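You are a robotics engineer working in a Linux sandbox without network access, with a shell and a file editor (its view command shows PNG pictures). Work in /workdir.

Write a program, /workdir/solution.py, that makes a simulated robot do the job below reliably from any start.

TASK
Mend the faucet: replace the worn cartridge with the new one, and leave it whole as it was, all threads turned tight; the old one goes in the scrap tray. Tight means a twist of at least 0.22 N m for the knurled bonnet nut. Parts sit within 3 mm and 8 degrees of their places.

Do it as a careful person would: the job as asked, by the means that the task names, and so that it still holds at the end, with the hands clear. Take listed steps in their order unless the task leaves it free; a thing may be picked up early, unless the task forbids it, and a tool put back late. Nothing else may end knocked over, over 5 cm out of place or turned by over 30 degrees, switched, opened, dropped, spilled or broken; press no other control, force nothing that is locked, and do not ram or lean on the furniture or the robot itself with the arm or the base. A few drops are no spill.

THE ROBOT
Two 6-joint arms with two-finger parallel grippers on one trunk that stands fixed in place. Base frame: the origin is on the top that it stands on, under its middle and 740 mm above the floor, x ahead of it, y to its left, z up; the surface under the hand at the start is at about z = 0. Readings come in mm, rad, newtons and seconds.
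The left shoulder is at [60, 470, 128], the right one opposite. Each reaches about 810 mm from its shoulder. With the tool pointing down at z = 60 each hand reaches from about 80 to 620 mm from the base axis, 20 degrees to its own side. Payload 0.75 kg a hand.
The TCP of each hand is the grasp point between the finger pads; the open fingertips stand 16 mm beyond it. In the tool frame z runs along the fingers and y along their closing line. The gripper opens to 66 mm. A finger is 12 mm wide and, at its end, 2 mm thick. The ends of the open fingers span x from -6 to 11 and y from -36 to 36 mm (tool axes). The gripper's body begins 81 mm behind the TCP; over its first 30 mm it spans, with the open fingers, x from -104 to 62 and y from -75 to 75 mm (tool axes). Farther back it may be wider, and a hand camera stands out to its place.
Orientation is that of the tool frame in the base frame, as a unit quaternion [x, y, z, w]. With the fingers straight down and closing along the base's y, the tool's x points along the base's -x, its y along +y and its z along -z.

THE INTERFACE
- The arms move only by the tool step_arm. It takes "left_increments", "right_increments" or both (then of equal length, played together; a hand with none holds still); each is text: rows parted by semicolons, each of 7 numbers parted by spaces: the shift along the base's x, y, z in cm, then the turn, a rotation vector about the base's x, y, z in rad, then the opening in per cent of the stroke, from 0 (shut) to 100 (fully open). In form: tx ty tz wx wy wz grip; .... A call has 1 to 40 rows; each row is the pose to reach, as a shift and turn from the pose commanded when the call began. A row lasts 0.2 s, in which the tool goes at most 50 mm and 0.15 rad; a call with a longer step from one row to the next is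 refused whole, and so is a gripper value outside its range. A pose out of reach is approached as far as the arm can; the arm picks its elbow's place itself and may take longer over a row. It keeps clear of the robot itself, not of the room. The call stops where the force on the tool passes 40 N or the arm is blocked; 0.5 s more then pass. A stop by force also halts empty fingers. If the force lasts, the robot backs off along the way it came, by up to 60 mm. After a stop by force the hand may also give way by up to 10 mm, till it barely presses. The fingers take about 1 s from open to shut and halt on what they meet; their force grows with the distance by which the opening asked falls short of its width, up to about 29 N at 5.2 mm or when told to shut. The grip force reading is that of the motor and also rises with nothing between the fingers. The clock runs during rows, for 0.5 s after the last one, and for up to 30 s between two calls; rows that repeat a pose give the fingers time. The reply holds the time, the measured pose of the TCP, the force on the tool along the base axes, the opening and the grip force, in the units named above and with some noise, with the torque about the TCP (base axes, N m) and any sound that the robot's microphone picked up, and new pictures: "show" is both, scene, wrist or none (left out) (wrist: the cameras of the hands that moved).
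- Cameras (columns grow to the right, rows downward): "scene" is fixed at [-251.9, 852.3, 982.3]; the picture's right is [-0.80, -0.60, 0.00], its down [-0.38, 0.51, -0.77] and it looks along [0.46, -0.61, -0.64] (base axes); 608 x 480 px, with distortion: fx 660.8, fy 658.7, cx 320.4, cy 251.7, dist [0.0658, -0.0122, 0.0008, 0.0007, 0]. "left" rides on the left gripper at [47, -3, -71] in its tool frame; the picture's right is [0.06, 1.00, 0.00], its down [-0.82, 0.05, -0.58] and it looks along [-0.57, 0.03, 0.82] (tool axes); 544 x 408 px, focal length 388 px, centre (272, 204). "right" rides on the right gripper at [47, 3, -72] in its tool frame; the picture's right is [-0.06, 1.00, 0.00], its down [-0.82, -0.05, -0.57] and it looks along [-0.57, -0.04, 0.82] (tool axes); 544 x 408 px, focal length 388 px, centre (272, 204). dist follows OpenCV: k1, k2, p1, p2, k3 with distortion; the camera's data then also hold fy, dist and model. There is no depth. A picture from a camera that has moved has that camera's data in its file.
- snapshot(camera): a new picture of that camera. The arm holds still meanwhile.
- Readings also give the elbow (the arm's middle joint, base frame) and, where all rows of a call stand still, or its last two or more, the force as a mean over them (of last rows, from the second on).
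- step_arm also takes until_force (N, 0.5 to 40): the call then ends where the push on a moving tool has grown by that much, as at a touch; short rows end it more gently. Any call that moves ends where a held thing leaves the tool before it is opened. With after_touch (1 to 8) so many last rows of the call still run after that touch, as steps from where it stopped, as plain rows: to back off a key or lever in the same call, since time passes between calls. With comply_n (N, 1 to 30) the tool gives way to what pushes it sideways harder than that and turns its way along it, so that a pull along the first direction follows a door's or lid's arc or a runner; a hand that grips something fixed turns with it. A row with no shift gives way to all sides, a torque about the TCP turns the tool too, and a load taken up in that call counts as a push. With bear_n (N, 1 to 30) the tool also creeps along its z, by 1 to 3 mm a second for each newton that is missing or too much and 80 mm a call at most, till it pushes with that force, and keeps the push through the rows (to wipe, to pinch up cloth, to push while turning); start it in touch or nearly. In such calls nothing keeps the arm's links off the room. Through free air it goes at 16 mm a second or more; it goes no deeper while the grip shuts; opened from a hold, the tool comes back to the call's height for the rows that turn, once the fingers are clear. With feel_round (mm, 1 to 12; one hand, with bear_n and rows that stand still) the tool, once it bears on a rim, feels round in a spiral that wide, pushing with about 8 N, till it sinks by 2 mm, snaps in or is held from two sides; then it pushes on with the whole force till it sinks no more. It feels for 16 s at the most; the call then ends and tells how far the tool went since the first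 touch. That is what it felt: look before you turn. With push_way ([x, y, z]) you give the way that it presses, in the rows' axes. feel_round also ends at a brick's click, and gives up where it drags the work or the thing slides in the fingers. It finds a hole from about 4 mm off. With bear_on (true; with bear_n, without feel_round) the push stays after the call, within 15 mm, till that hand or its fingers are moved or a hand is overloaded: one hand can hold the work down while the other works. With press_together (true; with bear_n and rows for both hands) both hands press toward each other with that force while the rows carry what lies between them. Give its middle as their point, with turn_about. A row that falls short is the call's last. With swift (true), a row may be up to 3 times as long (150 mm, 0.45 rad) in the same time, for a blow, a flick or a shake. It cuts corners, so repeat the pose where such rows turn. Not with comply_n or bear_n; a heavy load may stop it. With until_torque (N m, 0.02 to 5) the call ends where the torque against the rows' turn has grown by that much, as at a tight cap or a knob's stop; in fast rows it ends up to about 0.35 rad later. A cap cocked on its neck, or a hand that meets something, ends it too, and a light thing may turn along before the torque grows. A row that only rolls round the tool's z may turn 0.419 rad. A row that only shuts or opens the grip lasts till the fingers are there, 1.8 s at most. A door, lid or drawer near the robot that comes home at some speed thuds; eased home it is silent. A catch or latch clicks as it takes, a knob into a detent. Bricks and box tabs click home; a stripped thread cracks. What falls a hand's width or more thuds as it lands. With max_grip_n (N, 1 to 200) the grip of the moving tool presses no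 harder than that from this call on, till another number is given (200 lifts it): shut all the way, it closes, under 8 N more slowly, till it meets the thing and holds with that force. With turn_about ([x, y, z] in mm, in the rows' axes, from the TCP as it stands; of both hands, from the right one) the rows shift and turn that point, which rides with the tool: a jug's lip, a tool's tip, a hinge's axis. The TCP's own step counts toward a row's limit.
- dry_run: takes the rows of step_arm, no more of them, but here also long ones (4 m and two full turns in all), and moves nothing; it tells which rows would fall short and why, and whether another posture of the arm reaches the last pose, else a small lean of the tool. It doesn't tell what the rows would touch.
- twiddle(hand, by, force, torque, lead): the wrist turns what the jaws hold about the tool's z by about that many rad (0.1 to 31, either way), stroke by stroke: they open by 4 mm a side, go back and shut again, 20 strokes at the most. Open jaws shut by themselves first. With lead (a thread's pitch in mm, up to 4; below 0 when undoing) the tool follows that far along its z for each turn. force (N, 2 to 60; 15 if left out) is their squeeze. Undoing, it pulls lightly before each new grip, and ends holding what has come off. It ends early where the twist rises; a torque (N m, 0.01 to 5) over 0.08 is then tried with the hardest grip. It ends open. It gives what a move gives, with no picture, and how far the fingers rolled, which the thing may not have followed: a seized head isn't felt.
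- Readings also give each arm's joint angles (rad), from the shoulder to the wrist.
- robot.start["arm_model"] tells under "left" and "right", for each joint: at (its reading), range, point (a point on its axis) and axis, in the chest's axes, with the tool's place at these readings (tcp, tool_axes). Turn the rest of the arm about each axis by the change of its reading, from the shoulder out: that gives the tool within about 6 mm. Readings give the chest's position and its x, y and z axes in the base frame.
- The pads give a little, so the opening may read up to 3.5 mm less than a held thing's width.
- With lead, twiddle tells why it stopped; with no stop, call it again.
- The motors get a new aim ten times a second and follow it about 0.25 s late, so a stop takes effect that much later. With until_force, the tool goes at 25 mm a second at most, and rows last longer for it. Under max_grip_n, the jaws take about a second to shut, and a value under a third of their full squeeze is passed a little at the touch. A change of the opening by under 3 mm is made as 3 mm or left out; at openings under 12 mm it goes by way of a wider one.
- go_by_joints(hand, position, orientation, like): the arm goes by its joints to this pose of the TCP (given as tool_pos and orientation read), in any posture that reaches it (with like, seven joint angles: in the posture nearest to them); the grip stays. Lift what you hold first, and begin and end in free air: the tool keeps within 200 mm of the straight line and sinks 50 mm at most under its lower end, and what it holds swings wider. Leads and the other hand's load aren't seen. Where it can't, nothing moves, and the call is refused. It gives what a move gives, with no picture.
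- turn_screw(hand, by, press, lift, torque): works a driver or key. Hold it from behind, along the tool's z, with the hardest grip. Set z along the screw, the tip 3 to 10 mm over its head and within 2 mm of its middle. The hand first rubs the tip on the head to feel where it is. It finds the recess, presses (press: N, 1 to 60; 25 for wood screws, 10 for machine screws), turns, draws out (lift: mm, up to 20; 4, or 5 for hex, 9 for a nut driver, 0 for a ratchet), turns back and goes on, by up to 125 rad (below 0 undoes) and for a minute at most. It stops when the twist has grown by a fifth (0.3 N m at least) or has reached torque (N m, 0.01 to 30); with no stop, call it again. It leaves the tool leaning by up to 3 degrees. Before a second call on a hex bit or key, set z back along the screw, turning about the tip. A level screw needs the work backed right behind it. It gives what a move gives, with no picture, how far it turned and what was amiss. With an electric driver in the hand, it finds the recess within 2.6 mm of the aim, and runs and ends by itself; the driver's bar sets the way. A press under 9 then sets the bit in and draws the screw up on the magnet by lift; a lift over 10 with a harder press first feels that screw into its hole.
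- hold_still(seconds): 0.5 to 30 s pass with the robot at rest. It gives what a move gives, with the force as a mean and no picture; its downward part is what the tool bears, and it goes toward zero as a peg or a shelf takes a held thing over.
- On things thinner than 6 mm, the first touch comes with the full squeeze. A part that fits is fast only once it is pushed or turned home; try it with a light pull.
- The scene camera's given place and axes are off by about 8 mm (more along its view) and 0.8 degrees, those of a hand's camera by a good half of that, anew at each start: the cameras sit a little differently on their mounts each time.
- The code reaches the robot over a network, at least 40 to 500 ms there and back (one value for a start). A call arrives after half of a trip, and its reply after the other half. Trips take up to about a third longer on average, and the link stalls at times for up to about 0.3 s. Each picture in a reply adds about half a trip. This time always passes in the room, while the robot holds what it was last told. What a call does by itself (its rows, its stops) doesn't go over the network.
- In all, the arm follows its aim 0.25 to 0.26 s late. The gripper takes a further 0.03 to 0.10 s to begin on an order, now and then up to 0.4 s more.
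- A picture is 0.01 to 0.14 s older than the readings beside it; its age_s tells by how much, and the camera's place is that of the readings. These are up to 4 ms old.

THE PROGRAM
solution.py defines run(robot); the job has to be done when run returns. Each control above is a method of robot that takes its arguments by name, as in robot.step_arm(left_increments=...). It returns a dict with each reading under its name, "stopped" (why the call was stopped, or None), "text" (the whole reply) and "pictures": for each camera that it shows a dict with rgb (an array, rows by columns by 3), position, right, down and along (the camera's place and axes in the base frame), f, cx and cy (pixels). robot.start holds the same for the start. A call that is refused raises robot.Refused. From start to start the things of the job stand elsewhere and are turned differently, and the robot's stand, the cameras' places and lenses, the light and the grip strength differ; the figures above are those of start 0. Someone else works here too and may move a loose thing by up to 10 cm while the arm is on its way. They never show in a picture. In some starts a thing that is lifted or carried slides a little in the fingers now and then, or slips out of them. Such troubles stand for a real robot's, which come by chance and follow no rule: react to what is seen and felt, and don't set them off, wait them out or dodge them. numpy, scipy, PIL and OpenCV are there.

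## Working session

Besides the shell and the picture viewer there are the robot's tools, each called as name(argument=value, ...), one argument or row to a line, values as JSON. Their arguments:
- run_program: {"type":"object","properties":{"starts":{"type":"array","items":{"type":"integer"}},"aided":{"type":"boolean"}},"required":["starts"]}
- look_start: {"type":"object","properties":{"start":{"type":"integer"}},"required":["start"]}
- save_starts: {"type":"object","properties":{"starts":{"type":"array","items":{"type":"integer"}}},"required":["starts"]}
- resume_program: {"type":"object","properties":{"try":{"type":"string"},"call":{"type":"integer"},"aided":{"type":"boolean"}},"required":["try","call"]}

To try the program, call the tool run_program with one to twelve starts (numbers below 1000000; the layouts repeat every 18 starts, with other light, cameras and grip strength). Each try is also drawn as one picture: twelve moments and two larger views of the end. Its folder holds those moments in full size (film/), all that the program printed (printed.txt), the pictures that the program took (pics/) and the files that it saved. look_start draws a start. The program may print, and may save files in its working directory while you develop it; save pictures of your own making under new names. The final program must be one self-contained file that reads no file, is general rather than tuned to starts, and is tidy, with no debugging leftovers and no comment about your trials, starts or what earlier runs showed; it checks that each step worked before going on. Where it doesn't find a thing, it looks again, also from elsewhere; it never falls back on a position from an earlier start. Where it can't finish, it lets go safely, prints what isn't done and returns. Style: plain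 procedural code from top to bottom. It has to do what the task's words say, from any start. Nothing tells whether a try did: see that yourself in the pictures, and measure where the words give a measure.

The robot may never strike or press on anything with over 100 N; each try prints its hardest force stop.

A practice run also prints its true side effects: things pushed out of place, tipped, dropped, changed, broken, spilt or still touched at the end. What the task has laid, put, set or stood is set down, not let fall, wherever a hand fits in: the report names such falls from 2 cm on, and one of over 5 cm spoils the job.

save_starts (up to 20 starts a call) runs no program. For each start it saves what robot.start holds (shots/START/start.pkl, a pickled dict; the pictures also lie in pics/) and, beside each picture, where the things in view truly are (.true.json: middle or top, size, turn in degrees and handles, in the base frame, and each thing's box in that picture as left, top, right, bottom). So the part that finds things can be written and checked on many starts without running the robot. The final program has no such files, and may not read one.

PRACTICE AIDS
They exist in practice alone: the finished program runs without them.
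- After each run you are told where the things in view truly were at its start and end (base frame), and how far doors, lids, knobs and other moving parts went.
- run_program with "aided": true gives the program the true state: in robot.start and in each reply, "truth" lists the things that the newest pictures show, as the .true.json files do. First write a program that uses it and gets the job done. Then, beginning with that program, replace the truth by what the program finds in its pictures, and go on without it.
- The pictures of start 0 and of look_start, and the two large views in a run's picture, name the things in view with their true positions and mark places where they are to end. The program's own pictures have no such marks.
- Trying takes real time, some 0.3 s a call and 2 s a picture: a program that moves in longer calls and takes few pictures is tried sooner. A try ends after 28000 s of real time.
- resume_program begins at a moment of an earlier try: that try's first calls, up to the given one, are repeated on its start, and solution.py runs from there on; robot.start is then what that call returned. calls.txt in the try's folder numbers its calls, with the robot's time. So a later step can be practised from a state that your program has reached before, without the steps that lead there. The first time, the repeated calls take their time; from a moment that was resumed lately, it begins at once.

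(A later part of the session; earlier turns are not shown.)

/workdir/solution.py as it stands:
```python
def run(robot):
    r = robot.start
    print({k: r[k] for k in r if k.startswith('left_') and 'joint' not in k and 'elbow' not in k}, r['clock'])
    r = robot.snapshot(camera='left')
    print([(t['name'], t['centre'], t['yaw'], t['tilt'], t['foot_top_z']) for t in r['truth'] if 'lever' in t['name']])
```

```bash
cd /workdir; cat src/fa_recover.py src/e_find.py
```

```text
# ---------------------------------------------------------------- picking up a part that has fallen

WORK_DEPTH = 385.0      # how far ahead the bench is kept free for the work
FINGER = np.array([(x, y, z) for z, back, front, thick in ((16, -3.5, 8, 2), (7, -5, 9.5, 7), (-3, -7, 11, 13),
                                                           (-15, -8.5, 12, 19), (-30, -11, 14, 26))
                   for x in (back, 2, front) for y in (0, thick)])


def hand_cover(tool, opening):
    """Points on the fingers and balls (middle and radius) over the rest of a hand."""
    points = np.vstack([(FINGER + (0, opening / 2, 0)) * (1, side, 1) for side in (1, -1)])
    balls = hand_balls(tool, opening)
    return np.vstack([np.c_[carry(tool, points), np.zeros(len(points))], balls[balls[:, 3] > 20]])


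def scene_gap(hand, part, balls):
    """The least gap between these balls and the bench, the faucet, the pole and the other parts."""
    faucet, points = state[hand]["faucet"], balls[:, :3]
    local = carry(inverse(faucet), points)
    posts = [(faucet[:2, 3], 24, max(part["seat"] - 5, 107)), (faucet[:2, 3], 19, COLLAR_TOP),
             (faucet[:2, 3], 10, 151 * (state["stage"] is not EMPTY)), ((0, 0), POLE, 999), ((0, 0), 60, 60)]
    posts += [(point, 26, each["height"] + 4) for each in PARTS if each is not part and each["name"] in state["places"]
              for point in footprint(each, state["places"][each["name"]])]
    gaps = [points[:, 2], box_gap(local, (*SLAB.min(0), 0), (*SLAB.max(0), SLAB_TOP)),
            box_gap(local, (-17, -118, 0), (17, 0, 97))]
    gaps += [np.maximum(np.linalg.norm(points[:, :2] - middle, axis=1) - radius, points[:, 2] - top)
             for middle, radius, top in posts]
    return (np.min(gaps, axis=0) - balls[:, 3]).min()


def over_clutter(hand, balls):
    """Whether the hand's body comes low over anything but bare wood."""
    points, room = state[hand]["bench"]
    low = balls[(balls[:, 3] > 0) & (balls[:, 2] - balls[:, 3] < 36) & (np.arange(len(balls)) >= len(balls) - 6)]
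    return any(room[np.abs(points - ball[:2]).sum(1).argmin()] < 0.6 * ball[3] for ball in low)


def overhang(balls, edge=0.0):
    """How far these balls jut out over the back of the bench, where things may stand leaning."""
    return max((balls[:, 0] + balls[:, 3] - 0.45 * balls[:, 2]).max() - max(edge, WORK_DEPTH), 0)


def grip_lines(part):
    """Lines along which the fingers can shut on a part: middle, direction and the part's width there."""
    (radius, _), (_, top) = PROFILES[part["name"]][1:3]
    rings = [(height, 2 * radius) for height in np.linspace(3, min(top - 3, 22), 4)]
    if part in (WORN, NEW):
        rings.append((46, 23))
    lines = [((0, 0, height), (np.cos(angle), np.sin(angle), 0), width)
             for height, width in rings for angle in np.arange(12) * np.pi / 12]
    if part is LEVER:
        lines += [((0, 0, 13), (0, 0, 1), 26), ((0, -40, 21.6), (0, 0, 1), 8.5), ((0, -40, 21), (1, 0, 0), 20)]
    return lines


def grips(part):
    """Ways to hold a part: the tool's pose in the part's frame, and the part's width."""
    for middle, way, width in grip_lines(part):
        third = np.array([1.0, 0, 0]) if way[2] else np.array([0, 0, -1.0])
        line = pose(middle)
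        line[:3, :3] = np.column_stack([np.cross(way, third), way, third])
        for flip, angle in product((0, 180), range(0, 360, 5)):
            yield line @ pose(turn=(0, angle, 0)) @ pose(turn=(0, 0, flip)) @ pose(-PAD), width


def opening_for(width):
    return min(width + 24, FULL_OPENING)


@cache
def releases(name):
    """For upright, on its side and upside down: the directions in a part's frame that may point up when
    it is let go, for it to fall into that posture, and a cost that grows with the lean."""
    most = 16 if name in (WORN["name"], NEW["name"]) else 40
    around = range(0, 360, 10)
    sides = (-20, -10, 0, 10, 160, 170, 180, 190, 200) if name == LEVER["name"] else around
    postures = []
    for cost, rest, leans, ways in ((0, 0, range(0, most + 1, 4), around), (100, 90, (0, 5, 10), sides),
                                    (200, 180, (0, 8, 16), around)):
        lean, way = np.array(list(product(leans, ways))).T
        polar, way = np.radians([rest - lean, way])
        ups = np.c_[np.sin(polar) * np.cos(way), np.sin(polar) * np.sin(way), np.cos(polar)]
        postures.append((ups, cost + (lean / most) ** 2 * 20))
    return postures


def landings(part, tool, width):
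    """The ways to put a part that is held so on a level top, the best first: the cost, which way is
    up in the part's frame, and the height of its origin. The last is with the hand straight down."""
    balls = hand_cover(tool, opening_for(width))
    found = []
    for ups, costs in releases(part["name"]) + [(-tool[None, :3, 2], np.array([300]))]:
        low = (solid(part["name"])[0][::3, 0] @ ups.T).min(0)
        under = ((balls[:, :3] @ ups.T).T - balls[:, 3] - 4 * (balls[:, 3] > 0)).min(1)
        fall, tilt = np.maximum(low - under, 0), np.degrees(np.arccos(np.clip(-ups @ tool[:3, 2], -1, 1)))
        costs = costs + tilt / 4 + 25 * np.abs(ups @ tool[:3, 1]) + 2 * fall + 400 * ((fall > 8) | (tilt > 60))
        best = costs.argmin()
        found.append((costs[best], ups[best], fall[best] - low[best]))
    return sorted([landing for landing in found[:-1] if landing[0] < 400] + found[-1:], key=lambda landing: landing[0])


def plan_grip(hand, part, place):
    """The best way to take a part that lies at place: the tool's pose in its frame and its width, or None."""
    choices, place = [], raised(place, max(-lowest(part, place), 0))
    for tool, width in grips(part):
        goal = place @ tool
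        if goal[2, 2] > -0.5 or abs(goal[2, 1]) > 0.55 or stretch(hand, goal @ pose((0, 0, -50))) > REACH:
            continue
        sweep = [(width + 8, 0)] + [(opening_for(width), back) for back in (0, 15, 30)]
        covers = [hand_cover(tool @ pose((0, 0, -back)), opening) for opening, back in sweep]
        own = np.vstack(covers)
        balls = np.c_[carry(place, own[:, :3]), own[:, 3]]
        shut = hand_cover(goal, width)
        to_scene = scene_gap(hand, part, np.vstack([balls, shut]))
        room = min(part_gap(part, own[own[:, 3] == 0, :3]).min(), to_scene + 1.5, 4)
        if room < 1.2 or over_clutter(hand, shut):
            continue
        cost = landings(part, tool, width)[0][0] + slant(goal) / 4 + 25 * abs(goal[2, 1]) - 5 * room
        cost += 4 * overhang(balls, place[0, 3] + 30) + abs(carry(tool, PAD)[2] - part["hold"]) * (place[2, 2] > 0.9)
        cost += 15 * sum(np.linalg.norm(carry(goal, PAD) - missed) < 6 for missed in state[hand]["missed"])
        choices.append((-cost, tool, width))
    for _, tool, width in best_first(choices)[:900]:
        goal = place @ tool
        if route_leeway(hand, [raised(goal, max(TRAVEL_HEIGHT - goal[2, 3], 30)), goal @ pose((0, 0, -50)), goal]) > 0:
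            return tool, width
    return None


def take_fallen(hand, part, place, tool, width):
    """Grip a part that lies at place with the tool at this pose in its frame, and lift it."""
    set_grip(hand, opening_for(width))
    hang_over(hand, place @ tool @ pose((0, 0, -45)), 0)
    pivot = place @ pose(middle_of(part))
    found, agreeing = fit_part(look(hand), solid_shape(part), place, pivot, (3, 3, 3, 1, 1, 1), (16, 8, 4, 3))
    if agreeing < 0.4:
        raise Setback(f"the {part['name']} does not lie where it was seen")
    goal = pose(carry(found, middle_of(part)) - pivot[:3, 3]) @ place @ tool
    come_down(hand, goal, 1.0)
    set_grip(hand, 0)
    if abs(read(hand, "grip_width") - width + 1) > 4.5:
        state[hand]["missed"].append(carry(place @ tool, PAD))
        raise Setback(f"the {hand} hand did not get hold of the {part['name']}")
    grip = pose((inverse(tool_now(hand)) @ goal)[:3, 3] * (1, 0, 1)) @ inverse(tool)
    state[hand].update(holding=part, shape=solid_shape(part), width=width, grip=grip, tilt=0, strain=np.zeros(6))
    take_away(hand)


def take_away(hand):
    """Lift the held part from wherever it rests."""
    ease(hand)
    if np.linalg.norm((held_pose(hand) - state[hand]["faucet"])[:2, 3]) < 45 and underside(hand) > 80:
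        draw_out(hand)
    else:
        lift(hand, 30, pace=8)


def bench_spots(hand, part):
    """Points on the bench where a part can be turned over, the roomiest and handiest first."""
    points, room = bench_room(hand, part)
    inside = handiness(hand, points)
    merit = room + 2 * np.minimum(inside, 0) - np.maximum(np.abs(points[:, 0] - 160) - 80, 0) / 2
    usable, spots = (inside > -10) & (room > 34), []
    while usable.any() and len(spots) < 30:
        best = points[np.where(usable, merit, -np.inf).argmax()]
        usable &= np.linalg.norm(points - best, axis=1) > 18
        spots.append((*best, 0))
    return spots


def slab_spots(hand):
    """Points on the slab, the nearest to the other hand first."""
    spots = carry(state[hand]["faucet"], [(x, y, SLAB_TOP) for x in (-62, 62) for y in (-70, -45, 20)])
    return sorted(spots, key=lambda spot: bearing(other(hand), spot)[1])


def plan_landing(hand, spots):
    """A pose for the held part at one of the spots, as near to upright as the hand can bring it and
    turned so that the hand can lean sideways to take it again."""
    part, tool, width = state[hand]["holding"], inverse(state[hand]["grip"]), state[hand]["width"]
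    points, room = bench_room(hand, part)
    choices, ways = [], landings(part, tool, width)
    for (cost, up, height), (rank, spot), yaw in product(ways, enumerate(spots), range(0, 360, 20)):
        rest = pose((0, 0, height), np.degrees(np.arccos(np.clip(up[2], -1, 1))) * unit(np.cross(up, (1e-6, 0, 1))))
        place = standing(*spot, yaw) @ pose(carry(rest, middle_of(part)) * (-1, -1, 0)) @ rest
        balls = hand_cover(place @ tool, FULL_OPENING)
        body = np.c_[carry(place, solid(part["name"])[0][::10, 0]), np.zeros(len(solid(part["name"])[0][::10]))]
        clear = scene_gap(hand, part, np.vstack([balls, body]) + (0, 0, 14, 0))
        if spot[2] == 0:
            ends = np.vstack([footprint(part, place), carry(place @ tool, [(0, -25, 0), (0, 25, 0)])[:, :2]])
            clear = min([clear] + [room[np.abs(points - end).sum(1).argmin()] - 15 for end in ends])
        if clear < 10 or spot[2] == 0 and over_clutter(hand, balls):
            continue
        outward = standing(0, 0, 0, bearing(hand, spot)[0])[:3, 0]
        lean = place[:3, 0] * (part is LEVER) if cost > 200 else place[:3, 2] * (cost > 100)
        awkward = 30 * abs(lean @ outward) + 10 * abs((place @ tool)[:3, 2] @ outward) + 8 * overhang(balls)
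        choices.append((-cost - rank / 3 - awkward, place))
    for _, place in best_first(choices):
        goal = place @ tool
        if route_leeway(hand, [raised(goal, TRAVEL_HEIGHT - goal[2, 3]), goal]) > 0.05:
            return place
    raise Trouble(f"there is no room to set the {part['name']} down")


def lay_down(hand, spots):
    part = state[hand]["holding"]
    check_grip(hand)
    place = plan_landing(hand, spots)
    set_down(hand, place)
    state["astray"][part["name"]] = carry(place, middle_of(part))


def stands_ready(hand, part, place):
    """Whether a part stands upright where the hand can take it in the usual way."""
    return (place[2, 2] > 0.98 and place[2, 3] < 12 and handiness(hand, place[None, :2, 3])[0] > -15
            and np.linalg.norm(taken(part) - place[:2, 3], axis=1).min() > 55)


def recover(hand, part):
    """Find a part that has gone astray and stand it on the bench, by as many quarter turns as that takes.
    Where it lies out of reach, the other hand passes it over by way of the slab."""
    for _ in range(9):
        for each in (hand, other(hand)):
            park(other(each))
            place = find_fallen(each, part)
            if place is None:
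                continue
            state["places"][part["name"]] = standing(*place[:2, 3], max(place[2, 3], 0), heading(place))
            state["astray"][part["name"]] = carry(place, middle_of(part))
            if each == hand and stands_ready(hand, part, place):
                del state["astray"][part["name"]]
                return
            grip = plan_grip(each, part, place)
            if grip is not None:
                take_fallen(each, part, place, *grip)
                lay_down(each, bench_spots(each, part) if each == hand else slab_spots(each))
                break
        else:
            raise Trouble(f"the {part['name']} has fallen where no hand gets at it")
    raise Trouble(f"the {part['name']} cannot be stood upright")


# ---------------------------------------------------------------- finding the other things

def fit_upright(view, part, guess, reaches=(12, 6, 3)):
    return fit_part(view, part["shape"], guess, raised(guess, 0.8 * part["height"]), (4, 4, 2, 0.4, 0.4, 4), reaches)


def taken(part):
    """Points on the bench that the other loose parts cover, give or take 25 mm."""
    points = [footprint(each, state["places"][each["name"]]) for each in PARTS
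              if each is not part and each["name"] in state["places"]]
    return np.vstack(points + [(0, 0)])


def footprint(part, place):
    return carry(place, [(0, -length, 0) for length in ((0, 30, 60, 85) if part is LEVER else (0,))])[:, :2]


def recognise(view, part, guess):
    """The pose of an upright part at or near guess, or None."""
    def support(fitted):
        return fitted[1] * max(in_sight(view, inverse(camera_of(view)) @ fitted[0], part["shape"]), 50)

    best, share = fit_upright(view, part, guess)
    if share < 0.75:
        for place in ring_places(view, part["rings"], guess[:3, 3]):
            if np.linalg.norm(taken(part) - place[:2], axis=1).min() < 20:
                continue
            unmoved_faucet = part not in PARTS and np.linalg.norm(place[:2] - guess[:2, 3]) < 10
            starts = [standing(*place, heading(guess) + yaw) for yaw in ([0] if unmoved_faucet else part["yaws"])]
            found, agreeing = max((fit_upright(view, part, start, (8, 4, 3)) for start in starts), key=support)
            if agreeing > share:
                best, share = found, agreeing
            if share > 0.75:
                break
    as_expected = np.linalg.norm((best - guess)[:2, 3]) < 6
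    if share > (0.5 if as_expected else 0.6) and abs(best[2, 3] - guess[2, 3]) < 8:
        top = carry(best, (0, 0, 0.8 * part["height"]))
        return standing(top[0], top[1], best[2, 3], heading(best))
    return None


def view_pose(hand, target, yaw, tilt, distance, floor):
    """A tool pose for looking at a point from this distance, with the TCP no lower than floor."""
    goal = viewpoint(hand, target, yaw, tilt, distance)
    for _ in range(3):
        goal = within_reach(hand, raised(goal, max(floor - goal[2, 3], 0)))
        goal = pose(target - carry(goal @ state[hand]["mount"], np.array([0, -0.1, 1]) * distance)) @ goal
    return raised(goal, max(floor - goal[2, 3], 0))


def look_at(hand, *wishes):
    travel(hand, view_pose(hand, *wishes))
    state["view"] = look(hand)
    return state["view"]


def locate(hand, part, guess, yaw, tilt=0.0):
    """Find a part from close by, with the hand turned as it will work; look round if it is not there."""
    around = [(0, 0, 0)] + [carry(standing(0, 0, 0, yaw + turn), (90, 0, 0)) for turn in (180, 90, -90, 0)]
    floor = guess[2, 3] + part["height"] + 30
    for shift, distance in [((0, 0, 0), 150)] + [(shift, 230) for shift in around]:
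        top = carry(guess, (0, 0, 0.8 * part["height"]))
        view = look_at(hand, top + shift, yaw, tilt, distance, floor if distance == 150 else max(floor, 185))
        found = recognise(view, part, guess)
        if found is not None and (distance > 150 or np.linalg.norm((found - guess)[:2, 3]) > 20):
            top = carry(found, (0, 0, 0.8 * part["height"]))
            found = recognise(look_at(hand, top, yaw, tilt, 150, floor), part, found)
        if found is not None:
            return found
    if part in PARTS:
        state["astray"][part["name"]] = guess[:3, 3]
    raise Setback(f"the {part['name']} was not found")


def locate_faucet(hand, yaw, tilt):
    before = state[hand]["faucet"]
    found = locate(hand, state["stage"], before, yaw, tilt)
    for each in HANDS:
        state[each]["faucet"] = found @ inverse(before) @ state[each]["faucet"]
    return found


def survey(hand, x, y, swing=0.0):
    """A wide view of the bench round a point."""
    return look_at(hand, np.array([x, y, 0.0]), bearing(hand, (x, y))[0] + swing, -15, 330, TRAVEL_HEIGHT)


def search_points(hand):
    return [(x, SIDE[hand] * y) for x, y in ((300, 300), (380, 250), (260, 400), (220, 200), (400, 400), (330, 120))]


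def spot_new_cartridge(hand):
    """Roughly where the blue cartridge stands."""
    for x, y in search_points(hand):
        view = survey(hand, x, y)
        blues = patches(blueness(view["rgb"]) * open_area(view), 0.3, smallest=300)
        for blue in blues[np.argsort(-blues[:, 2])]:
            guess = standing(*on_level(view, blue[:2], 35)[0, :2], TRAY_FLOOR)
            found = recognise(view, NEW, guess)
            if found is not None:
                return found
    raise Trouble("the new cartridge was not found")


def find_key(hand, place):
    """A cartridge's pose, with the red dot telling the four sides of its stem apart."""
    for swing in (0, 120, -120, 60, -60):
        place = locate(hand, NEW, place, bearing(hand, place[:2, 3])[0] + swing)
        for quarter in (0, 90, 180, 270):
            turned = place @ pose(turn=(0, 0, quarter))
            in_camera = inverse(camera_of(state["view"])) @ turned
            if find_dots(state["view"], in_camera, cartridge_shape(inverse(in_camera)[:3, 3])[1], 5):
                return turned
    raise Setback("the new cartridge's mark was not found")


def red_area(view):
    """The middle and the sides of the largest red patch in a view, at the height of a tray."""
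    red = ((redness(view["rgb"]) > 0.42) & (open_area(view) > 0)).astype(np.uint8)
    red = cv2.morphologyEx(red, cv2.MORPH_OPEN, np.ones((3, 3)))
    count, labels, stats, _ = cv2.connectedComponentsWithStats(cv2.dilate(red, np.ones((15, 15))))
    if count < 2 or stats[1:, cv2.CC_STAT_AREA].max() < 2500:
        return None, None
    pixels = np.argwhere((labels == 1 + stats[1:, cv2.CC_STAT_AREA].argmax()) & (red > 0))[:, ::-1]
    middle, sides, _ = cv2.minAreaRect(on_level(view, pixels, 22)[:, :2].astype(np.float32))
    return np.array(middle), np.sort(sides)


def find_scrap_tray(hand):
    """The middle of the red tray."""
    for point in state["scrap"] + search_points(hand):
        for swing in (0, 0, 40):
            middle, sides = red_area(survey(hand, *point, swing))
            if middle is None:
                break
            if np.abs(sides - SCRAP_TRAY).max() < 25:
                state["scrap"] = [middle]
                return middle
            point = middle
    raise Trouble("the scrap tray was not found")


def map_bench(hand):
    """Points on the hand's side of the bench, and how far bare wood reaches round each."""
    grid = np.stack(np.meshgrid(np.arange(-80, 500, 5), SIDE[hand] * np.arange(40, 480, 5), [0]), -1)[:, :, 0]
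    bare = np.zeros(grid.shape[:2], bool)
    for x, y in ((40, 230), (150, 230), (300, 230)):
        view = survey(hand, x, SIDE[hand] * y)
        pixels = project(view, inverse(camera_of(view)), grid)
        shades = sample(cv2.medianBlur(warmth(view["rgb"]).astype(np.float32), 5), pixels)
        seen = sample(open_area(view), pixels) > 0
        central = np.linalg.norm(grid - (x, SIDE[hand] * y, 0), axis=2) < 100
        wood = state[hand].setdefault("wood", np.median(shades[seen & central]))
        bare |= seen & (np.abs(shades - wood) < 0.22)
    bare = cv2.morphologyEx(bare.astype(np.uint8), cv2.MORPH_CLOSE, np.ones((2, 2)))
    return grid[..., :2].reshape(-1, 2), 5 * cv2.distanceTransform(np.pad(bare, 1), cv2.DIST_L2, 5)[1:-1, 1:-1].ravel()


def bench_room(hand, part):
    """The mapped points, and how far from each it is to anything but this part."""
    points, room = state[hand]["bench"]
    return points, np.minimum(room, np.linalg.norm(points[:, None] - taken(part), axis=2).min(1) - 25)


def slab_gap(hand, points):
    """How far points are from the slab, seen from above."""
    faucet = state[hand]["faucet"]
    return box_gap((points[..., :2] - faucet[:2, 3]) @ faucet[:2, :2], SLAB.min(0), SLAB.max(0))


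def handiness(hand, points):
    """How far points are inside the area where the hand can work freely."""
    faucet = state[hand]["faucet"]
    away = np.linalg.norm(points - shoulder(hand)[:2], axis=1)
    return np.min([away - 170, 500 - away, np.linalg.norm(points, axis=1) - 165, points[:, 0], 400 - points[:, 0],
                   np.linalg.norm(points - faucet[:2, 3], axis=1) - 135, slab_gap(hand, points) - 55,
                   np.linalg.norm(points - carry(faucet, (0, -110, 0))[:2], axis=1) - 105], axis=0)


def easy_heading(hand, point):
    """How the held part is turned at a point when the hand faces away from its shoulder."""
    return bearing(hand, point)[0] + heading(held_pose(hand)) - heading(tool_now(hand))


def free_spot(hand, part):
    """A pose on bare wood with room round it for the part and the open hand."""
    points, room = bench_room(hand, part)
    margin = np.minimum(room - 50, handiness(hand, points))
    for index in np.argsort(np.abs(points[:, 0] - 160) / 4 - np.minimum(margin, 12)):
        if margin[index] < 0:
            continue
        natural = easy_heading(hand, points[index])
        for swing in (0, 30, -30, 60, -60, 90, -90, 120, -120):
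            place = standing(*points[index], 0, natural + swing)
            nearest = [np.linalg.norm(points - point, axis=1).argmin() for point in footprint(part, place)]
            if room[nearest].min() > 28:
                return place
    raise Trouble(f"there is no room to set the {part['name']} down")
```

```bash
cd /workdir; ls runs | tail -20; ls runs/064_start8011 | head; ls runs/064_start8011/pics | sed -n '1,5p;$p'; sed -n '484,535p' runs/064_start8011/calls.txt | cut -c1-220; cat dev/off.py; cat dev/dbg.py; cat mk.sh
```

```text
064_start8006
064_start8007
064_start8008
064_start8009
064_start8010
064_start8011
064_start8012
064_start8013
064_start8014
064_start8015
064_start8025
064_start8027
065_start8011
066_start8011
067_start8011
068_start8011
069_start8011
070_start8011
071_start8011
072_start8011
calls.txt
film
film.png
pics
printed.txt
solution.py
000_left.json
000_left.png
000_right.json
000_right.png
000_scene.json
736_left.png
484 830.3 s step_arm
485 831.9 s step_arm
486 832.9 s step_arm
487 834.7 s step_arm
488 835.8 s step_arm
489 838.1 s step_arm
490 841.3 s step_arm
491 845.3 s step_arm
492 846.7 s step_arm
493 847.8 s step_arm
494 850.8 s step_arm
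495 852.0 s step_arm
496 853.4 s step_arm
497 854.4 s step_arm
498 855.4 s step_arm
499 856.3 s step_arm
500 857.3 s step_arm
501 858.3 s step_arm
502 859.6 s step_arm
503 860.6 s step_arm
504 861.6 s step_arm
505 862.5 s step_arm
506 863.5 s step_arm
507 864.9 s step_arm
508 866.3 s step_arm
509 867.7 s step_arm
510 869.1 s step_arm
511 870.5 s step_arm
512 871.9 s step_arm
513 873.2 s step_arm
514 874.6 s step_arm
515 876.0 s step_arm
516 877.4 s step_arm
517 878.8 s step_arm
518 880.2 s step_arm
519 881.5 s step_arm
520 882.9 s step_arm
521 884.3 s step_arm
522 885.7 s step_arm
523 887.1 s step_arm
524 888.4 s step_arm
525 889.8 s step_arm
526 891.2 s step_arm
527 892.6 s step_arm
528 893.8 s step_arm
529 895.0 s step_arm
530 896.7 s step_arm
531 898.5 s step_arm
532 900.5 s step_arm
533 902.1 s step_arm
534 903.1 s step_arm
535 904.1 s step_arm
# offline access to the program's functions and logs
import glob, pickle, sys
exec(''.join(open(f).read() for f in sorted(glob.glob('/workdir/src/*.py'))))
np.set_printoptions(precision=2, suppress=True, linewidth=170)
def fmt(T): return f"{T[:3,3].round(1)} yaw {heading(T):.1f} lean {np.degrees(T[:2,2]).round(1)}"
def load(run):
    d=pickle.load(open(f'/workdir/runs/{run}/log.pkl','rb'))
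    state.clear(); state.update(d['state'])
    for v in d['log']: v['rgb']=cv2.GaussianBlur(v['raw'].astype(np.float32),(0,0),0.8); v.pop('open',None)
    return d['log']
def overlay(view,items,s=1.0,reach=3,mask=False,gamma=0.8,crop=None):
    im=(255*(view['raw']/255.)**gamma).astype(np.uint8)
    if mask: im[open_area(view)==0]//=2
    im=cv2.resize(im,None,fx=s,fy=s,interpolation=cv2.INTER_CUBIC)
    def pt(p,col,r=1): 
        if np.abs(p).max()<5000: cv2.circle(im,tuple(int(x*16) for x in (p+.5)*s-.5),int(r*16),col,-1,cv2.LINE_AA,4)
    for shape,T in items:
        o,d=shape(inverse(T)[:3,3])
        for p in project(view,T,o[:,:3]): pt(p,(255,0,255),0.8)
        for p,_,_ in d: pt(project(view,T,p),(255,255,0),1.5)
        if reach:
            m=measure(view,T,shape,reach)
            for p,e in zip(m[1],misfit(view,T,m)): pt(p,(0,255,0) if abs(e)<1.2 else (255,128,0),0.8)
    if crop: im=im[int(crop[1]*s):int(crop[3]*s),int(crop[0]*s):int(crop[2]*s)]
    return im
def tile(ims,cols,out='/workdir/pics/v.png',labels=None):
    ims=[np.ascontiguousarray(i[::-1,::-1]) for i in ims]
    h=max(i.shape[0] for i in ims);w=max(i.shape[1] for i in ims)
    M=np.zeros((h*((len(ims)+cols-1)//cols),w*cols,3),np.uint8)
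    for k,i in enumerate(ims):
        if labels: cv2.putText(i,str(labels[k]),(4,14),cv2.FONT_HERSHEY_SIMPLEX,0.45,(255,255,0),1,cv2.LINE_AA)
        M[(k//cols)*h:(k//cols)*h+i.shape[0],(k%cols)*w:(k%cols)*w+i.shape[1]]=i
    cv2.imwrite(out,M[:,:,::-1])
def plot(panels,cols,w=300,h=240,out='/workdir/pics/v.png'):
    cols_=[(0,0,0),(220,0,0),(0,120,0),(0,0,220),(200,120,0),(150,0,150)]
    M=np.full((h*((len(panels)+cols-1)//cols),w*cols,3),255,np.uint8)
    for k,p in enumerate(panels):
        title,curves=p[0],[np.c_[np.arange(len(c)),c] if np.ndim(c)==1 else np.array(c) for c in p[1:]]
        a=np.vstack(curves);lo,hi=a.min(0),a.max(0)+1e-9
        o=np.array([(k%cols)*w,(k//cols)*h])
        f=lambda c:(o+[8,h-10]+(c-lo)/(hi-lo)*[w-16,-(h-34)]).astype(np.int32)
        if lo[1]<0<hi[1]: cv2.polylines(M,[f(np.array([[lo[0],0],[hi[0],0]]))],False,(190,190,190))
        for c,col in zip(curves,cols_):
            cv2.polylines(M,[f(c)],False,col,1,cv2.LINE_AA)
            for q in f(c): cv2.circle(M,tuple(int(x) for x in q),2,col,-1)
        cv2.putText(M,f'{title} y {lo[1]:.2f}..{hi[1]:.2f} x {lo[0]:.0f}..{hi[0]:.0f}',tuple(int(x) for x in o+[4,14]),cv2.FONT_HERSHEY_SIMPLEX,0.4,(0,0,0),1,cv2.LINE_AA)
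        cv2.rectangle(M,tuple(int(x) for x in o),tuple(int(x) for x in o+[w,h]),(120,120,120))
    cv2.imwrite(out,M[:,:,::-1])


# ================= development only
import pickle, time, inspect, traceback
np.set_printoptions(precision=2, suppress=True, linewidth=170)
LOG = []
NCALL = [0]
LAST = ['']
VERBOSE = [False]
TRACE = open('trace.txt', 'a') if __name__ != '__main__' else None
def who(n=4):
    return '<'.join(f.function for f in inspect.stack(0)[2:12] if f.function not in ('wrapper', 'step', 'glide', '<module>', 'run_path', '_run_module_code', '_run_code'))[:n * 12]
def fmt(T): return 'None' if T is None else f"{T[:3,3].round(1)} yaw {heading(T):.1f} lean {np.degrees(T[:2,2]).round(1)}"
def extra():
    known = ('clock', 'left_', 'right_', 'chest', 'left joints', 'right joints', 'pictures')
    return ' | '.join(l[:150] for l in state['reading']['text'].split('\n') if not l.startswith(known))
def line_of(hand, tag=''):
    T = tool_now(hand); r = state['reading']
    u = f" u={held_pose(hand)[:3,3].round(1)}" if state[hand]['holding'] else ''
    return f"{tag} {hand[0]} t={r['clock']} p={T[:3,3].round(1)} yaw={heading(T):.1f} z={np.degrees(T[:2,2]).round(1)}{u} F={r[hand+'_wrist_force']} T={r[hand+'_wrist_torque']} w={r[hand+'_grip_width']} {extra()}"
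def say(hand, tag=''): out(line_of(hand, tag))
def out(text):
    TRACE.write('** ' + str(text) + '\n'); TRACE.flush()
_look = look
def look(hand):
    v = _look(hand)
    LOG.append(dict({k: x for k, x in v.items() if k != 'rgb'}, raw=state['reading']['pictures'][hand]['rgb'], who=who(6), errors=state[hand]['errors'].copy(), mount=state[hand]['mount'].copy(), truth=state['reading'].get('truth'), clock=state['reading']['clock'], call=NCALL[0], grip=state[hand].get('grip'), holding=(state[hand]['holding'] or {}).get('name')))
    TRACE.write(f'   look {len(LOG) - 1} ' + truths('') + '\n')
    return v
_step = step
def step(hand, rows, **o):
    r = _step(hand, rows, **o); NCALL[0] += 1
    TRACE.write(line_of(hand, f'#{NCALL[0]} {who(2)}') + '\n'); TRACE.flush()
    if extra().strip(' |') and extra()[:50] != LAST[0]: out(f'      #{NCALL[0]} {who(3)} {extra()[:60]}..{extra()[-70:] if len(extra()) > 100 else extra()[60:]}')
    LAST[0] = extra()[:50]
    return r
def truths(*names):
    return '; '.join(f"{t['name']} {t['centre']} yaw {t['yaw']} tilt {t['tilt']} z {t['foot_top_z']}" for t in state['reading'].get('truth', []) if 'centre' in t and 'size' in t and any(n in t['name'] for n in names) and 'leaflet' not in t['name'] and 'white' not in t['name'])
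def print(text):
    import builtins
    builtins.print(f'#{NCALL[0]}', text); out(text)
def show_truth(*names): out('    ' + truths(*names))
NAMED = {'lever': LEVER, 'dome cap': CAP, 'bonnet nut': NUT, 'worn cartridge': WORN, 'new cartridge': NEW, 'WHOLE': WHOLE, 'OPENED': OPENED, 'EMPTY': EMPTY}
def name_of(p): return next((k for k, v in NAMED.items() if v is p), None)
def snapshot_state():
    import copy
    st = {k: v for k, v in state.items() if k not in ('robot', 'reading', 'view')}
    for h in HANDS: st[h] = dict(st[h], holding=name_of(st[h]['holding']), shape=None)
    st['stage'] = name_of(st.get('stage'))
    return copy.deepcopy(st)
MARKS = {}
def dump():
    pickle.dump(dict(log=[{k: x for k, x in v.items() if isinstance(k, str)} for v in LOG], state=snapshot_state(), marks=MARKS), open('log.pkl', 'wb'))
def restore(robot, run, call=None):
    d = pickle.load(open(f'/workdir/runs/{run}/log.pkl', 'rb'))
    old = d['state'] if call is None else d['marks'][call]
    state.clear(); state.update(old); state.update(robot=robot, reading=robot.start, snapped=False)
    state['stage'] = NAMED.get(state.get('stage')); state.setdefault('astray', {})
    for h in HANDS: state[h]['holding'] = NAMED.get(state[h].get('holding')); state[h].setdefault('missed', [])
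    for h in HANDS:
        if state[h]['holding']: state[h]['shape'] = state[h]['holding']['shape']; state[h].setdefault('width', state[h]['holding']['width'])
    NCALL[0] = call or 0
def watch(name, describe):
    inner = globals()[name]
    def wrapper(*a, **k):
        n = NCALL[0]
        result = inner(*a, **k)
        text = describe(result, n, *a, **k)
        if text: out(f'  {name} #{NCALL[0]} {text}')
        return result
    globals()[name] = wrapper
FORCES = []
watch('creep', lambda r, n, hand, *a: FORCES.append((NCALL[0], push_force(hand), np.linalg.norm(read(hand, 'wrist_force')[:2]))))
def span(n):
    f = np.array([x[1:] for x in FORCES if x[0] > n] or [(0, 0)])
    return f'{len(f)} steps Fz {f[:,0].min():.0f}..{f[:,0].max():.0f} side {f[:,1].max():.0f}'
watch('calibrate', lambda r, n, hand, f: f"{hand} {fmt(r)} d={bearing(hand, r[:2,3])[1]:.0f} {state[hand]['errors'].round(1)}")
watch('locate', lambda r, n, hand, part, guess, yaw, tilt=0: f"{name_of(part)} {fmt(r)[:-13]} moved {(r - guess)[:3,3].round(1)} tilt {tilt} looks {sum(v['call'] > n for v in LOG)}")
watch('check_grip', lambda r, n, hand: f"{r:.2f} {fmt(pose(turn=(0, 180 - state[hand]['tilt'], 0)) @ state[hand]['grip'])}")
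watch('pull', lambda r, n, *a: f"{r} {span(n)}")
watch('hold_down', lambda r, n, hand: line_of(hand) + span(n))
watch('fit_upright', lambda r, n, v, part, guess, *a: f"{name_of(part)} {r[1]:.2f} moved {(carry(r[0], (0,0,.8*part['height'])) - carry(guess, (0,0,.8*part['height']))).round(1)}" if 'reach_round' in who(3) else '')
watch('feel_in', lambda r, n, hand, *a, **k: f"{r} {span(n)} u={held_pose(hand)[:3,3].round(1)}")
watch('set_down', lambda r, n, hand, place: f"{fmt(place)[:-13]} {span(n)}")
watch('turn_nut', lambda r, n, hand, *a, **k: f"{state['undone']:.0f} T={twist(hand)} F={read(hand, 'wrist_force')}")
watch('find_scrap_tray', lambda r, n, hand: f"{r.round(0)} looks {sum(v['call'] > n for v in LOG)}")
def up_of(T): return f"up {np.degrees(np.arccos(np.clip(T[2,2],-1,1))):.0f}"
KEYS={'lever':'lever','dome cap':'dome','bonnet nut':'bonnet','worn cartridge':'worn','new cartridge':'new cart'}
watch('exact_place', lambda r, n, views, part, middle: f"{middle.round(0)} score {r[0]:.2f} " + ('' if r[1] is None else f"{carry(r[1], middle_of(part)).round(0)} {up_of(r[1])} low {lowest(part, r[1]):.0f} | ") + truths(KEYS[part['name']]))
watch('plan_grip', lambda r, n, hand, part, place: f"{hand} " + ('None' if r is None else f"at {carry(r[0],(2,0,8)).round(0)} w {r[1]:.0f} tilt {slant(place @ r[0]):.0f} yline {(place @ r[0])[2,1]:.2f} x {(place @ r[0])[2,0]:.2f}"))
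watch('plan_landing', lambda r, n, hand, spots: f"{r[:3,3].round(0)} {up_of(r)} tilt {slant(r @ inverse(state[hand]['grip'])):.0f}")
watch('take_fallen', lambda r, n, hand, part, *a: line_of(hand))
_do_step = do_step
def do_step(action, hand, part):
    MARKS[NCALL[0]] = snapshot_state()
    out(f"== call {NCALL[0]} {action.__name__} {part['name']}")
    try: return _do_step(action, hand, part)
    finally: dump()
_run = run
def run(robot):
    try:
        _run(robot)
        print(f"undone {state['undone']:.0f} snapped {state['snapped']}")
    finally: dump()
def go_on(robot, run, call, first):
    restore(robot, run, call)
    try:
        for _, *a in STEPS[first:]: do_step(*a)
        for hand in HANDS: park(hand)
    finally: dump()
#!/bin/bash
cd /workdir; cat src/*.py dev/dbg.py dev/$1.py > solution.py; python3 -m py_compile solution.py
```

```bash
cd /workdir; cat dev/t71.py; echo ------; cat dev/t72.py; echo -----; cat dev/lev2.py; echo ----; cat dev/full.py; echo; cat dev/sub.py
```

```text
exec(open('/workdir/dev/off.py').read())
import os
from multiprocessing import Pool
def one(run):
    try: log=load(run)
    except Exception as e: return []
    rows=[]
    for v in log:
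        if v['holding']=='lever' and 'check_grip' in v['who'] and v.get('truth') and ('put_on' in v['who'] or 'put_aside' in v['who']) and 'lay_down' not in v['who']:
            t=[t for t in v['truth'] if 'lever' in t['name']]
            if not t: continue
            h=v['hand']; state[h]['errors']=v['errors']; state[h]['mount']=v['mount']
            tool=tool_of(v); g=tool@v['grip']
            if slant(g)>15: continue
            tilt=slant(tool); pivot=tool@pose(PAD,(0,tilt,0))
            res=[]
            for tw in (0,-9,9):
                guess=pivot@pose(turn=(0,0,tw))@inverse(pivot)@g
                f,ag=fit_part(v,lever_shape,guess,pivot,(3,0.7,3,1.5,3,8),(14,8,4,3,3))
                res+=[wrap(heading(f)-t[0]['yaw']),ag]
            rows.append((run,'on' if 'put_on' in v['who'] else 'off',wrap(heading(g)-t[0]['yaw']),*res))
    return rows
runs=sorted(os.path.basename(os.path.dirname(p)) for p in glob.glob('/workdir/runs/0[56]*/log.pkl'))
runs=[r for r in runs if int(r[:3])>=54]
with Pool(6) as p: rows=sum(p.map(one,runs),[])
a=np.array([r[2:] for r in rows])
for r in rows:
    if np.abs(np.array(r[2:])[[0,1,3,5]]).max()>2: print(r[0],r[1],' '.join('%6.2f'%x for x in r[2:]))
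print(len(rows),'rms prior %.2f first %.2f'%(np.sqrt((a[:,0]**2).mean()),np.sqrt((a[:,1]**2).mean())),'max',np.abs(a[:,[0,1]]).max(0))
------
exec(open('/workdir/dev/off.py').read())
import os
from multiprocessing import Pool
def by_dots(view, place):
    in_camera = inverse(camera_of(view)) @ place
    dots = find_dots(view, in_camera, lever_shape(None)[1], 14)
    if len(dots) < 2:
        return None
    red, blue = on_level(view, [pixel for _, pixel in dots], carry(place, LEVER_DOTS)[:, 2:])
    x, y, _ = (blue - red) @ place[:3, :3]
    return place @ pose(turn=(0, 0, np.degrees(np.arctan2(y, x))))
def one(run):
    try: log=load(run)
    except Exception as e: return []
    rows=[]
    for v in log:
        if v['holding']=='lever' and 'check_grip' in v['who'] and v.get('truth') and ('put_on' in v['who'] or 'put_aside' in v['who']) and 'lay_down' not in v['who']:
            t=[t for t in v['truth'] if 'lever' in t['name']]
            if not t: continue
            h=v['hand']; state[h]['errors']=v['errors']; state[h]['mount']=v['mount']
            tool=tool_of(v); g=tool@v['grip']
            if slant(g)>15: continue
            tilt=slant(tool); pivot=tool@pose(PAD,(0,tilt,0))
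            res=[]
            for tw in (0,-9,9):
                guess=pivot@pose(turn=(0,0,tw))@inverse(pivot)@g
                f,ag=fit_part(v,lever_shape,guess,pivot,(3,0.7,3,1.5,3,8),(14,8,4,3,3))
                d=by_dots(v,f)
                if d is None: res+=[np.nan,np.nan,ag]; continue
                f2,ag2=fit_part(v,lever_shape,d,pivot,(3,0.7,3,1.5,3,1),(8,4,3))
                res+=[wrap(heading(d)-t[0]['yaw']),wrap(heading(f2)-t[0]['yaw']),ag2]
            rows.append((run,'on' if 'put_on' in v['who'] else 'off',wrap(heading(g)-t[0]['yaw']),*res))
    return rows
runs=sorted(os.path.basename(os.path.dirname(p)) for p in glob.glob('/workdir/runs/0[56]*/log.pkl'))
runs=[r for r in runs if int(r[:3])>=54]
with Pool(6) as p: rows=sum(p.map(one,runs),[])
a=np.array([r[2:] for r in rows])
for r in rows:
    x=np.array(r[2:])[[1,4,7]]
    if not np.abs(x).max()<2: print(r[0],r[1],' '.join('%6.2f'%x for x in r[2:]))
print(len(rows),'nan',np.isnan(a).sum(0)); print('mean',np.nanmean(a,0)); print('rms',np.sqrt(np.nanmean(a**2,0))); print('max',np.nanmax(np.abs(a),0))
-----
def tr(hand, tag):
    look(hand)
    out(f"      {tag} z {tool_now(hand)[2,3]:.1f} hand yaw {heading(tool_now(hand)):.1f} F {read(hand, 'wrist_force')} T {read(hand, 'wrist_torque')} " + truths('lever', 'faucet'))
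_creep0 = creep
def creep(hand, stride, line=None):
    _creep0(hand, stride, line)
    tr(hand, 'creep')
_open0 = open_hand
def open_hand(hand):
    ease(hand); tr(hand, 'eased')
    _open0(hand); tr(hand, 'open')
def run(robot):
    restore(robot, '062_start6011', 511)
    try:
        do_step(*STEPS[7][1:])
        tr('right', 'lifted')
    finally: dump()
----


def sub(f,a,b):
    s=open(f).read(); assert s.count(a)==1,(f,a,s.count(a)); open(f,'w').write(s.replace(a,b))
def between(f,a,b,new):
    s=open(f).read(); i=s.index(a); j=s.index(b,i+1) if b else len(s); open(f,'w').write(s[:i]+new+s[j:])
A,B,C,D,E_,F,G=['/workdir/src/'+n for n in 'a_base.py b_vision.py c_parts.py d_calib.py e_find.py f_handle.py g_job.py'.split()]
DBG='/workdir/dev/dbg.py'
EA='/workdir/src/ea_fallen.py'; FA='/workdir/src/fa_recover.py'
```

```bash
cd /workdir; cat solution.py; ls runs/064_start8011/pics | grep png | tr '\n' ' '; echo; cat runs/064_start8011/pics/545_*.json; cat runs/064_start8011/printed.txt; for r in runs/06[5-9]_start8011 runs/07*_start8011; do echo $r; ls $r; cat $r/printed.txt | cut -c1-400; done
```

```text
def run(robot):
    r = robot.start
    print({k: r[k] for k in r if k.startswith('left_') and 'joint' not in k and 'elbow' not in k}, r['clock'])
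    r = robot.snapshot(camera='left')
    print([(t['name'], t['centre'], t['yaw'], t['tilt'], t['foot_top_z']) for t in r['truth'] if 'lever' in t['name']])
000_left.png 000_right.png 000_scene.png 005_left.png 009_left.png 012_left.png 014_left.png 017_left.png 020_left.png 022_left.png 025_left.png 028_left.png 031_left.png 033_left.png 036_left.png 040_right.png 042_right.png 045_right.png 048_right.png 051_right.png 054_right.png 056_right.png 059_right.png 062_right.png 064_right.png 067_right.png 072_left.png 075_left.png 092_left.png 112_left.png 116_left.png 137_left.png 156_left.png 163_left.png 206_left.png 226_right.png 229_right.png 233_right.png 282_right.png 295_right.png 298_left.png 301_left.png 305_left.png 310_left.png 320_left.png 331_left.png 377_left.png 384_left.png 389_left.png 393_left.png 401_left.png 469_left.png 473_left.png 478_left.png 489_left.png 526_left.png 530_left.png 536_left.png 545_left.png 604_left.png 606_left.png 608_left.png 610_left.png 613_left.png 615_left.png 619_left.png 627_left.png 632_left.png 636_left.png 641_left.png 645_left.png 652_left.png 655_left.png 657_left.png 663_left.png 673_left.png 675_left.png 677_left.png 681_left.png 698_left.png 702_left.png 707_left.png 709_left.png 711_left.png 716_left.png 721_left.png 723_left.png 725_left.png 736_left.png 
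{"position": [286.0, 53.2, 254.1], "right": [0.1605, 0.9864, 0.0365], "down": [0.8144, -0.1533, 0.5597], "along": [0.5577, -0.0601, -0.8279], "f": 387.8, "cx": 272.0, "cy": 204.0, "age_s": 0.046}Setback: the lever does not snap home.
Setback: the faucet has been moved.
Setback: the faucet has been moved.
Setback: the left hand did not get hold of the lever.
Setback: the left hand did not get hold of the lever.
Setback: the left hand did not get hold of the lever.
Setback: the faucet has been moved.
Setback: the faucet has been moved.
Setback: the faucet has been moved.
Stopped: there were too many setbacks. Not done: press on the lever.
runs/065_start8011
calls.txt
film
film.png
pics
printed.txt
solution.py
{'left_tool_pos': [334.7, 53.2, 175.0], 'left_orientation': [0.107, 0.975, 0.028, -0.191], 'left_wrist_force': [-2.3, 6.3, 7.0], 'left_mean force': [-2.2, 6.33, 5.97], 'left_wrist_torque': [-0.07, -0.03, 0.01], 'left_grip_width': 40.5, 'left_grip_force': 29.6} 870.5
_elbow: [-28.0, -471.9, 421.2]
left joints allow a turn about the tool's z of: [3.84, -2.269]
chest position: [-0.1, -0.2, 127.9]
chest axes: [[1.0, 0.0, 0.0001], [0.0, 1.0, 0.0], [-0.0001, 0.0, 1.0]]
[('chrome dome cap', [324.0, 46.0, 121.0], -106.0, 0, [107.0, 135.0]), ('chrome lever handle', [302.0, 55.0, 148.0], -105.0, 44, [97.0, 200.0])]
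runs/066_start8011
calls.txt
film
film.png
pics
printed.txt
solution.py
{'left_tool_pos': [317.7, 44.4, 158.6], 'left_orientation': [0.133, 0.971, 0.03, -0.199], 'left_wrist_force': [-11.4, 0.5, 22.4], 'left_mean force': [-10.75, -0.09, 21.58], 'left_wrist_torque': [0.08, 0.02, 0.26], 'left_grip_width': 40.3, 'left_grip_force': 28.9} 891.2
elbow: [-28.0, -471.9, 421.2]
left joints allow a turn about the tool's z of: [3.665, -2.269]
chest position: [-0.1, -0.2, 127.9]
chest axes: [[1.0, 0.0, 0.0003], [0.0, 1.0, 0.0], [-0.0003, 0.0, 1.0]]
[('chrome dome cap', [324.0, 46.0, 121.0], -106.0, 0, [107.0, 135.0]), ('chrome lever handle', [283.0, 48.0, 135.0], -107.0, 43, [84.0, 186.0])]
runs/067_start8011
calls.txt
film
film.png
pics
printed.txt
solution.py
{'left_tool_pos': [334.8, 52.5, 176.5], 'left_orientation': [0.121, 0.982, -0.03, -0.145], 'left_wrist_force': [7.3, -10.0, 3.7], 'left_wrist_torque': [0.05, 0.03, 0.05], 'left_grip_width': 65.9, 'left_grip_force': 0.0} 898.5

right_elbow: [-28.0, -472.0, 421.1]
left joints allow a turn about the tool's z of: [3.665, -2.269]
chest position: [-0.1, -0.2, 127.9]
chest axes: [[1.0, 0.0, 0.0], [0.0, 1.0, 0.0], [0.0, 0.0, 1.0]]
[('chrome dome cap', [324.0, 46.0, 121.0], -106.0, 0, [107.0, 135.0]), ('chrome lever handle', [248.0, 20.0, 55.0], -33.0, 90, [24.0, 86.0])]
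runs/068_start8011
calls.txt
film
film.png
pics
printed.txt
solution.py
{'left_tool_pos': [160.3, 190.3, 39.3], 'left_orientation': [0.568, 0.822, 0.019, -0.024], 'left_wrist_force': [-1.0, 0.2, -3.1], 'left_wrist_torque': [-0.06, -0.07, 0.04], 'left_grip_width': 41.6, 'left_grip_force': 32.7} 838.1

right_elbow: [-28.0, -472.0, 421.1]
left joints allow a turn about the tool's z of: [2.967, -2.967]
chest position: [-0.1, -0.2, 127.9]
chest axes: [[1.0, 0.0, 0.0], [0.0, 1.0, 0.0], [0.0, 0.0, 1.0]]
[('chrome dome cap', [324.0, 46.0, 121.0], -106.0, 0, [107.0, 135.0]), ('chrome lever handle', [144.0, 218.0, 19.0], -161.0, 22, [-15.0, 54.0])]
runs/069_start8011
calls.txt
film
film.png
pics
printed.txt
solution.py
{'left_tool_pos': [325.3, 49.2, 206.6], 'left_orientation': [0.118, 0.993, 0.025, 0.0], 'left_wrist_force': [-5.5, 8.3, -3.9], 'left_wrist_torque': [-0.06, -0.01, -0.06], 'left_grip_width': 41.6, 'left_grip_force': 32.7} 845.3
]
right_elbow: [-28.0, -472.0, 421.1]
left joints allow a turn about the tool's z of: [3.84, -2.269]
chest position: [-0.1, -0.2, 127.9]
chest axes: [[1.0, 0.0, 0.0], [0.0, 1.0, 0.0], [0.0, 0.0, 1.0]]
[('chrome dome cap', [324.0, 46.0, 121.0], -106.0, 0, [107.0, 135.0]), ('chrome lever handle', [288.0, 54.0, 186.0], -106.0, 24, [149.0, 223.0])]
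runs/070_start8011
calls.txt
film
film.png
pics
printed.txt
solution.py
{'left_tool_pos': [333.1, 51.7, 174.5], 'left_orientation': [0.111, 0.975, 0.022, -0.193], 'left_wrist_force': [2.5, -3.9, 4.7], 'left_wrist_torque': [0.19, 0.05, 0.04], 'left_grip_width': 40.6, 'left_grip_force': 29.3} 863.5
]
right_elbow: [-28.0, -472.0, 421.1]
left joints allow a turn about the tool's z of: [3.84, -2.269]
chest position: [-0.1, -0.2, 127.9]
chest axes: [[1.0, 0.0, 0.0], [0.0, 1.0, 0.0], [0.0, 0.0, 1.0]]
[('chrome dome cap', [324.0, 46.0, 121.0], -106.0, 0, [107.0, 135.0]), ('chrome lever handle', [299.0, 54.0, 148.0], -105.0, 43, [97.0, 199.0])]
runs/071_start8011
calls.txt
film
film.png
pics
printed.txt
solution.py
{'left_tool_pos': [329.5, 52.4, 206.9], 'left_orientation': [0.13, 0.983, -0.055, -0.116], 'left_wrist_force': [-7.1, 8.0, -3.9], 'left_wrist_torque': [-0.01, -0.11, 0.08], 'left_grip_width': 41.6, 'left_grip_force': 32.5} 850.8
[('chrome lever handle', [287.0, 56.0, 194.0], -106.0, 15, [166.0, 222.0])]
runs/072_start8011
calls.txt
film
film.png
pics
printed.txt
solution.py
{'left_tool_pos': [320.2, 55.7, 158.2], 'left_orientation': [0.116, 0.966, 0.054, -0.225], 'left_wrist_force': [-4.3, 1.8, 5.7], 'left_wrist_torque': [-0.17, -0.06, -0.02], 'left_grip_width': 40.6, 'left_grip_force': 29.4} 853.4
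[('chrome lever handle', [286.0, 60.0, 133.0], -107.0, 40, [84.0, 181.0])]
```

```bash
cd /workdir; python3 -c "
import cv2, numpy as np
ims=[cv2.imread(f'runs/064_start8011/pics/{n}_left.png') for n in ('526','530','536','545')]
M=np.vstack([np.hstack(ims[:2]),np.hstack(ims[2:])])
cv2.imwrite('pics/v.png',M)
"; cat runs/064_start8011/pics/5{26,30,36}_left.json
```

```text
{"position": [259.1, 61.0, 245.7], "right": [0.1657, 0.9848, 0.052], "down": [0.8106, -0.166, 0.5616], "along": [0.5617, -0.0508, -0.8258], "f": 387.8, "cx": 272.0, "cy": 204.0, "age_s": 0.047}{"position": [130.3, 257.8, 155.6], "right": [0.9046, 0.4262, 0.0086], "down": [0.3498, -0.7538, 0.5563], "along": [0.2435, -0.5002, -0.8309], "f": 387.8, "cx": 272.0, "cy": 204.0, "age_s": 0.052}{"position": [141.2, 226.4, 120.2], "right": [0.9166, 0.3995, 0.017], "down": [0.3268, -0.7727, 0.5442], "along": [0.2305, -0.4933, -0.8387], "f": 387.8, "cx": 272.0, "cy": 204.0, "age_s": 0.047}
```

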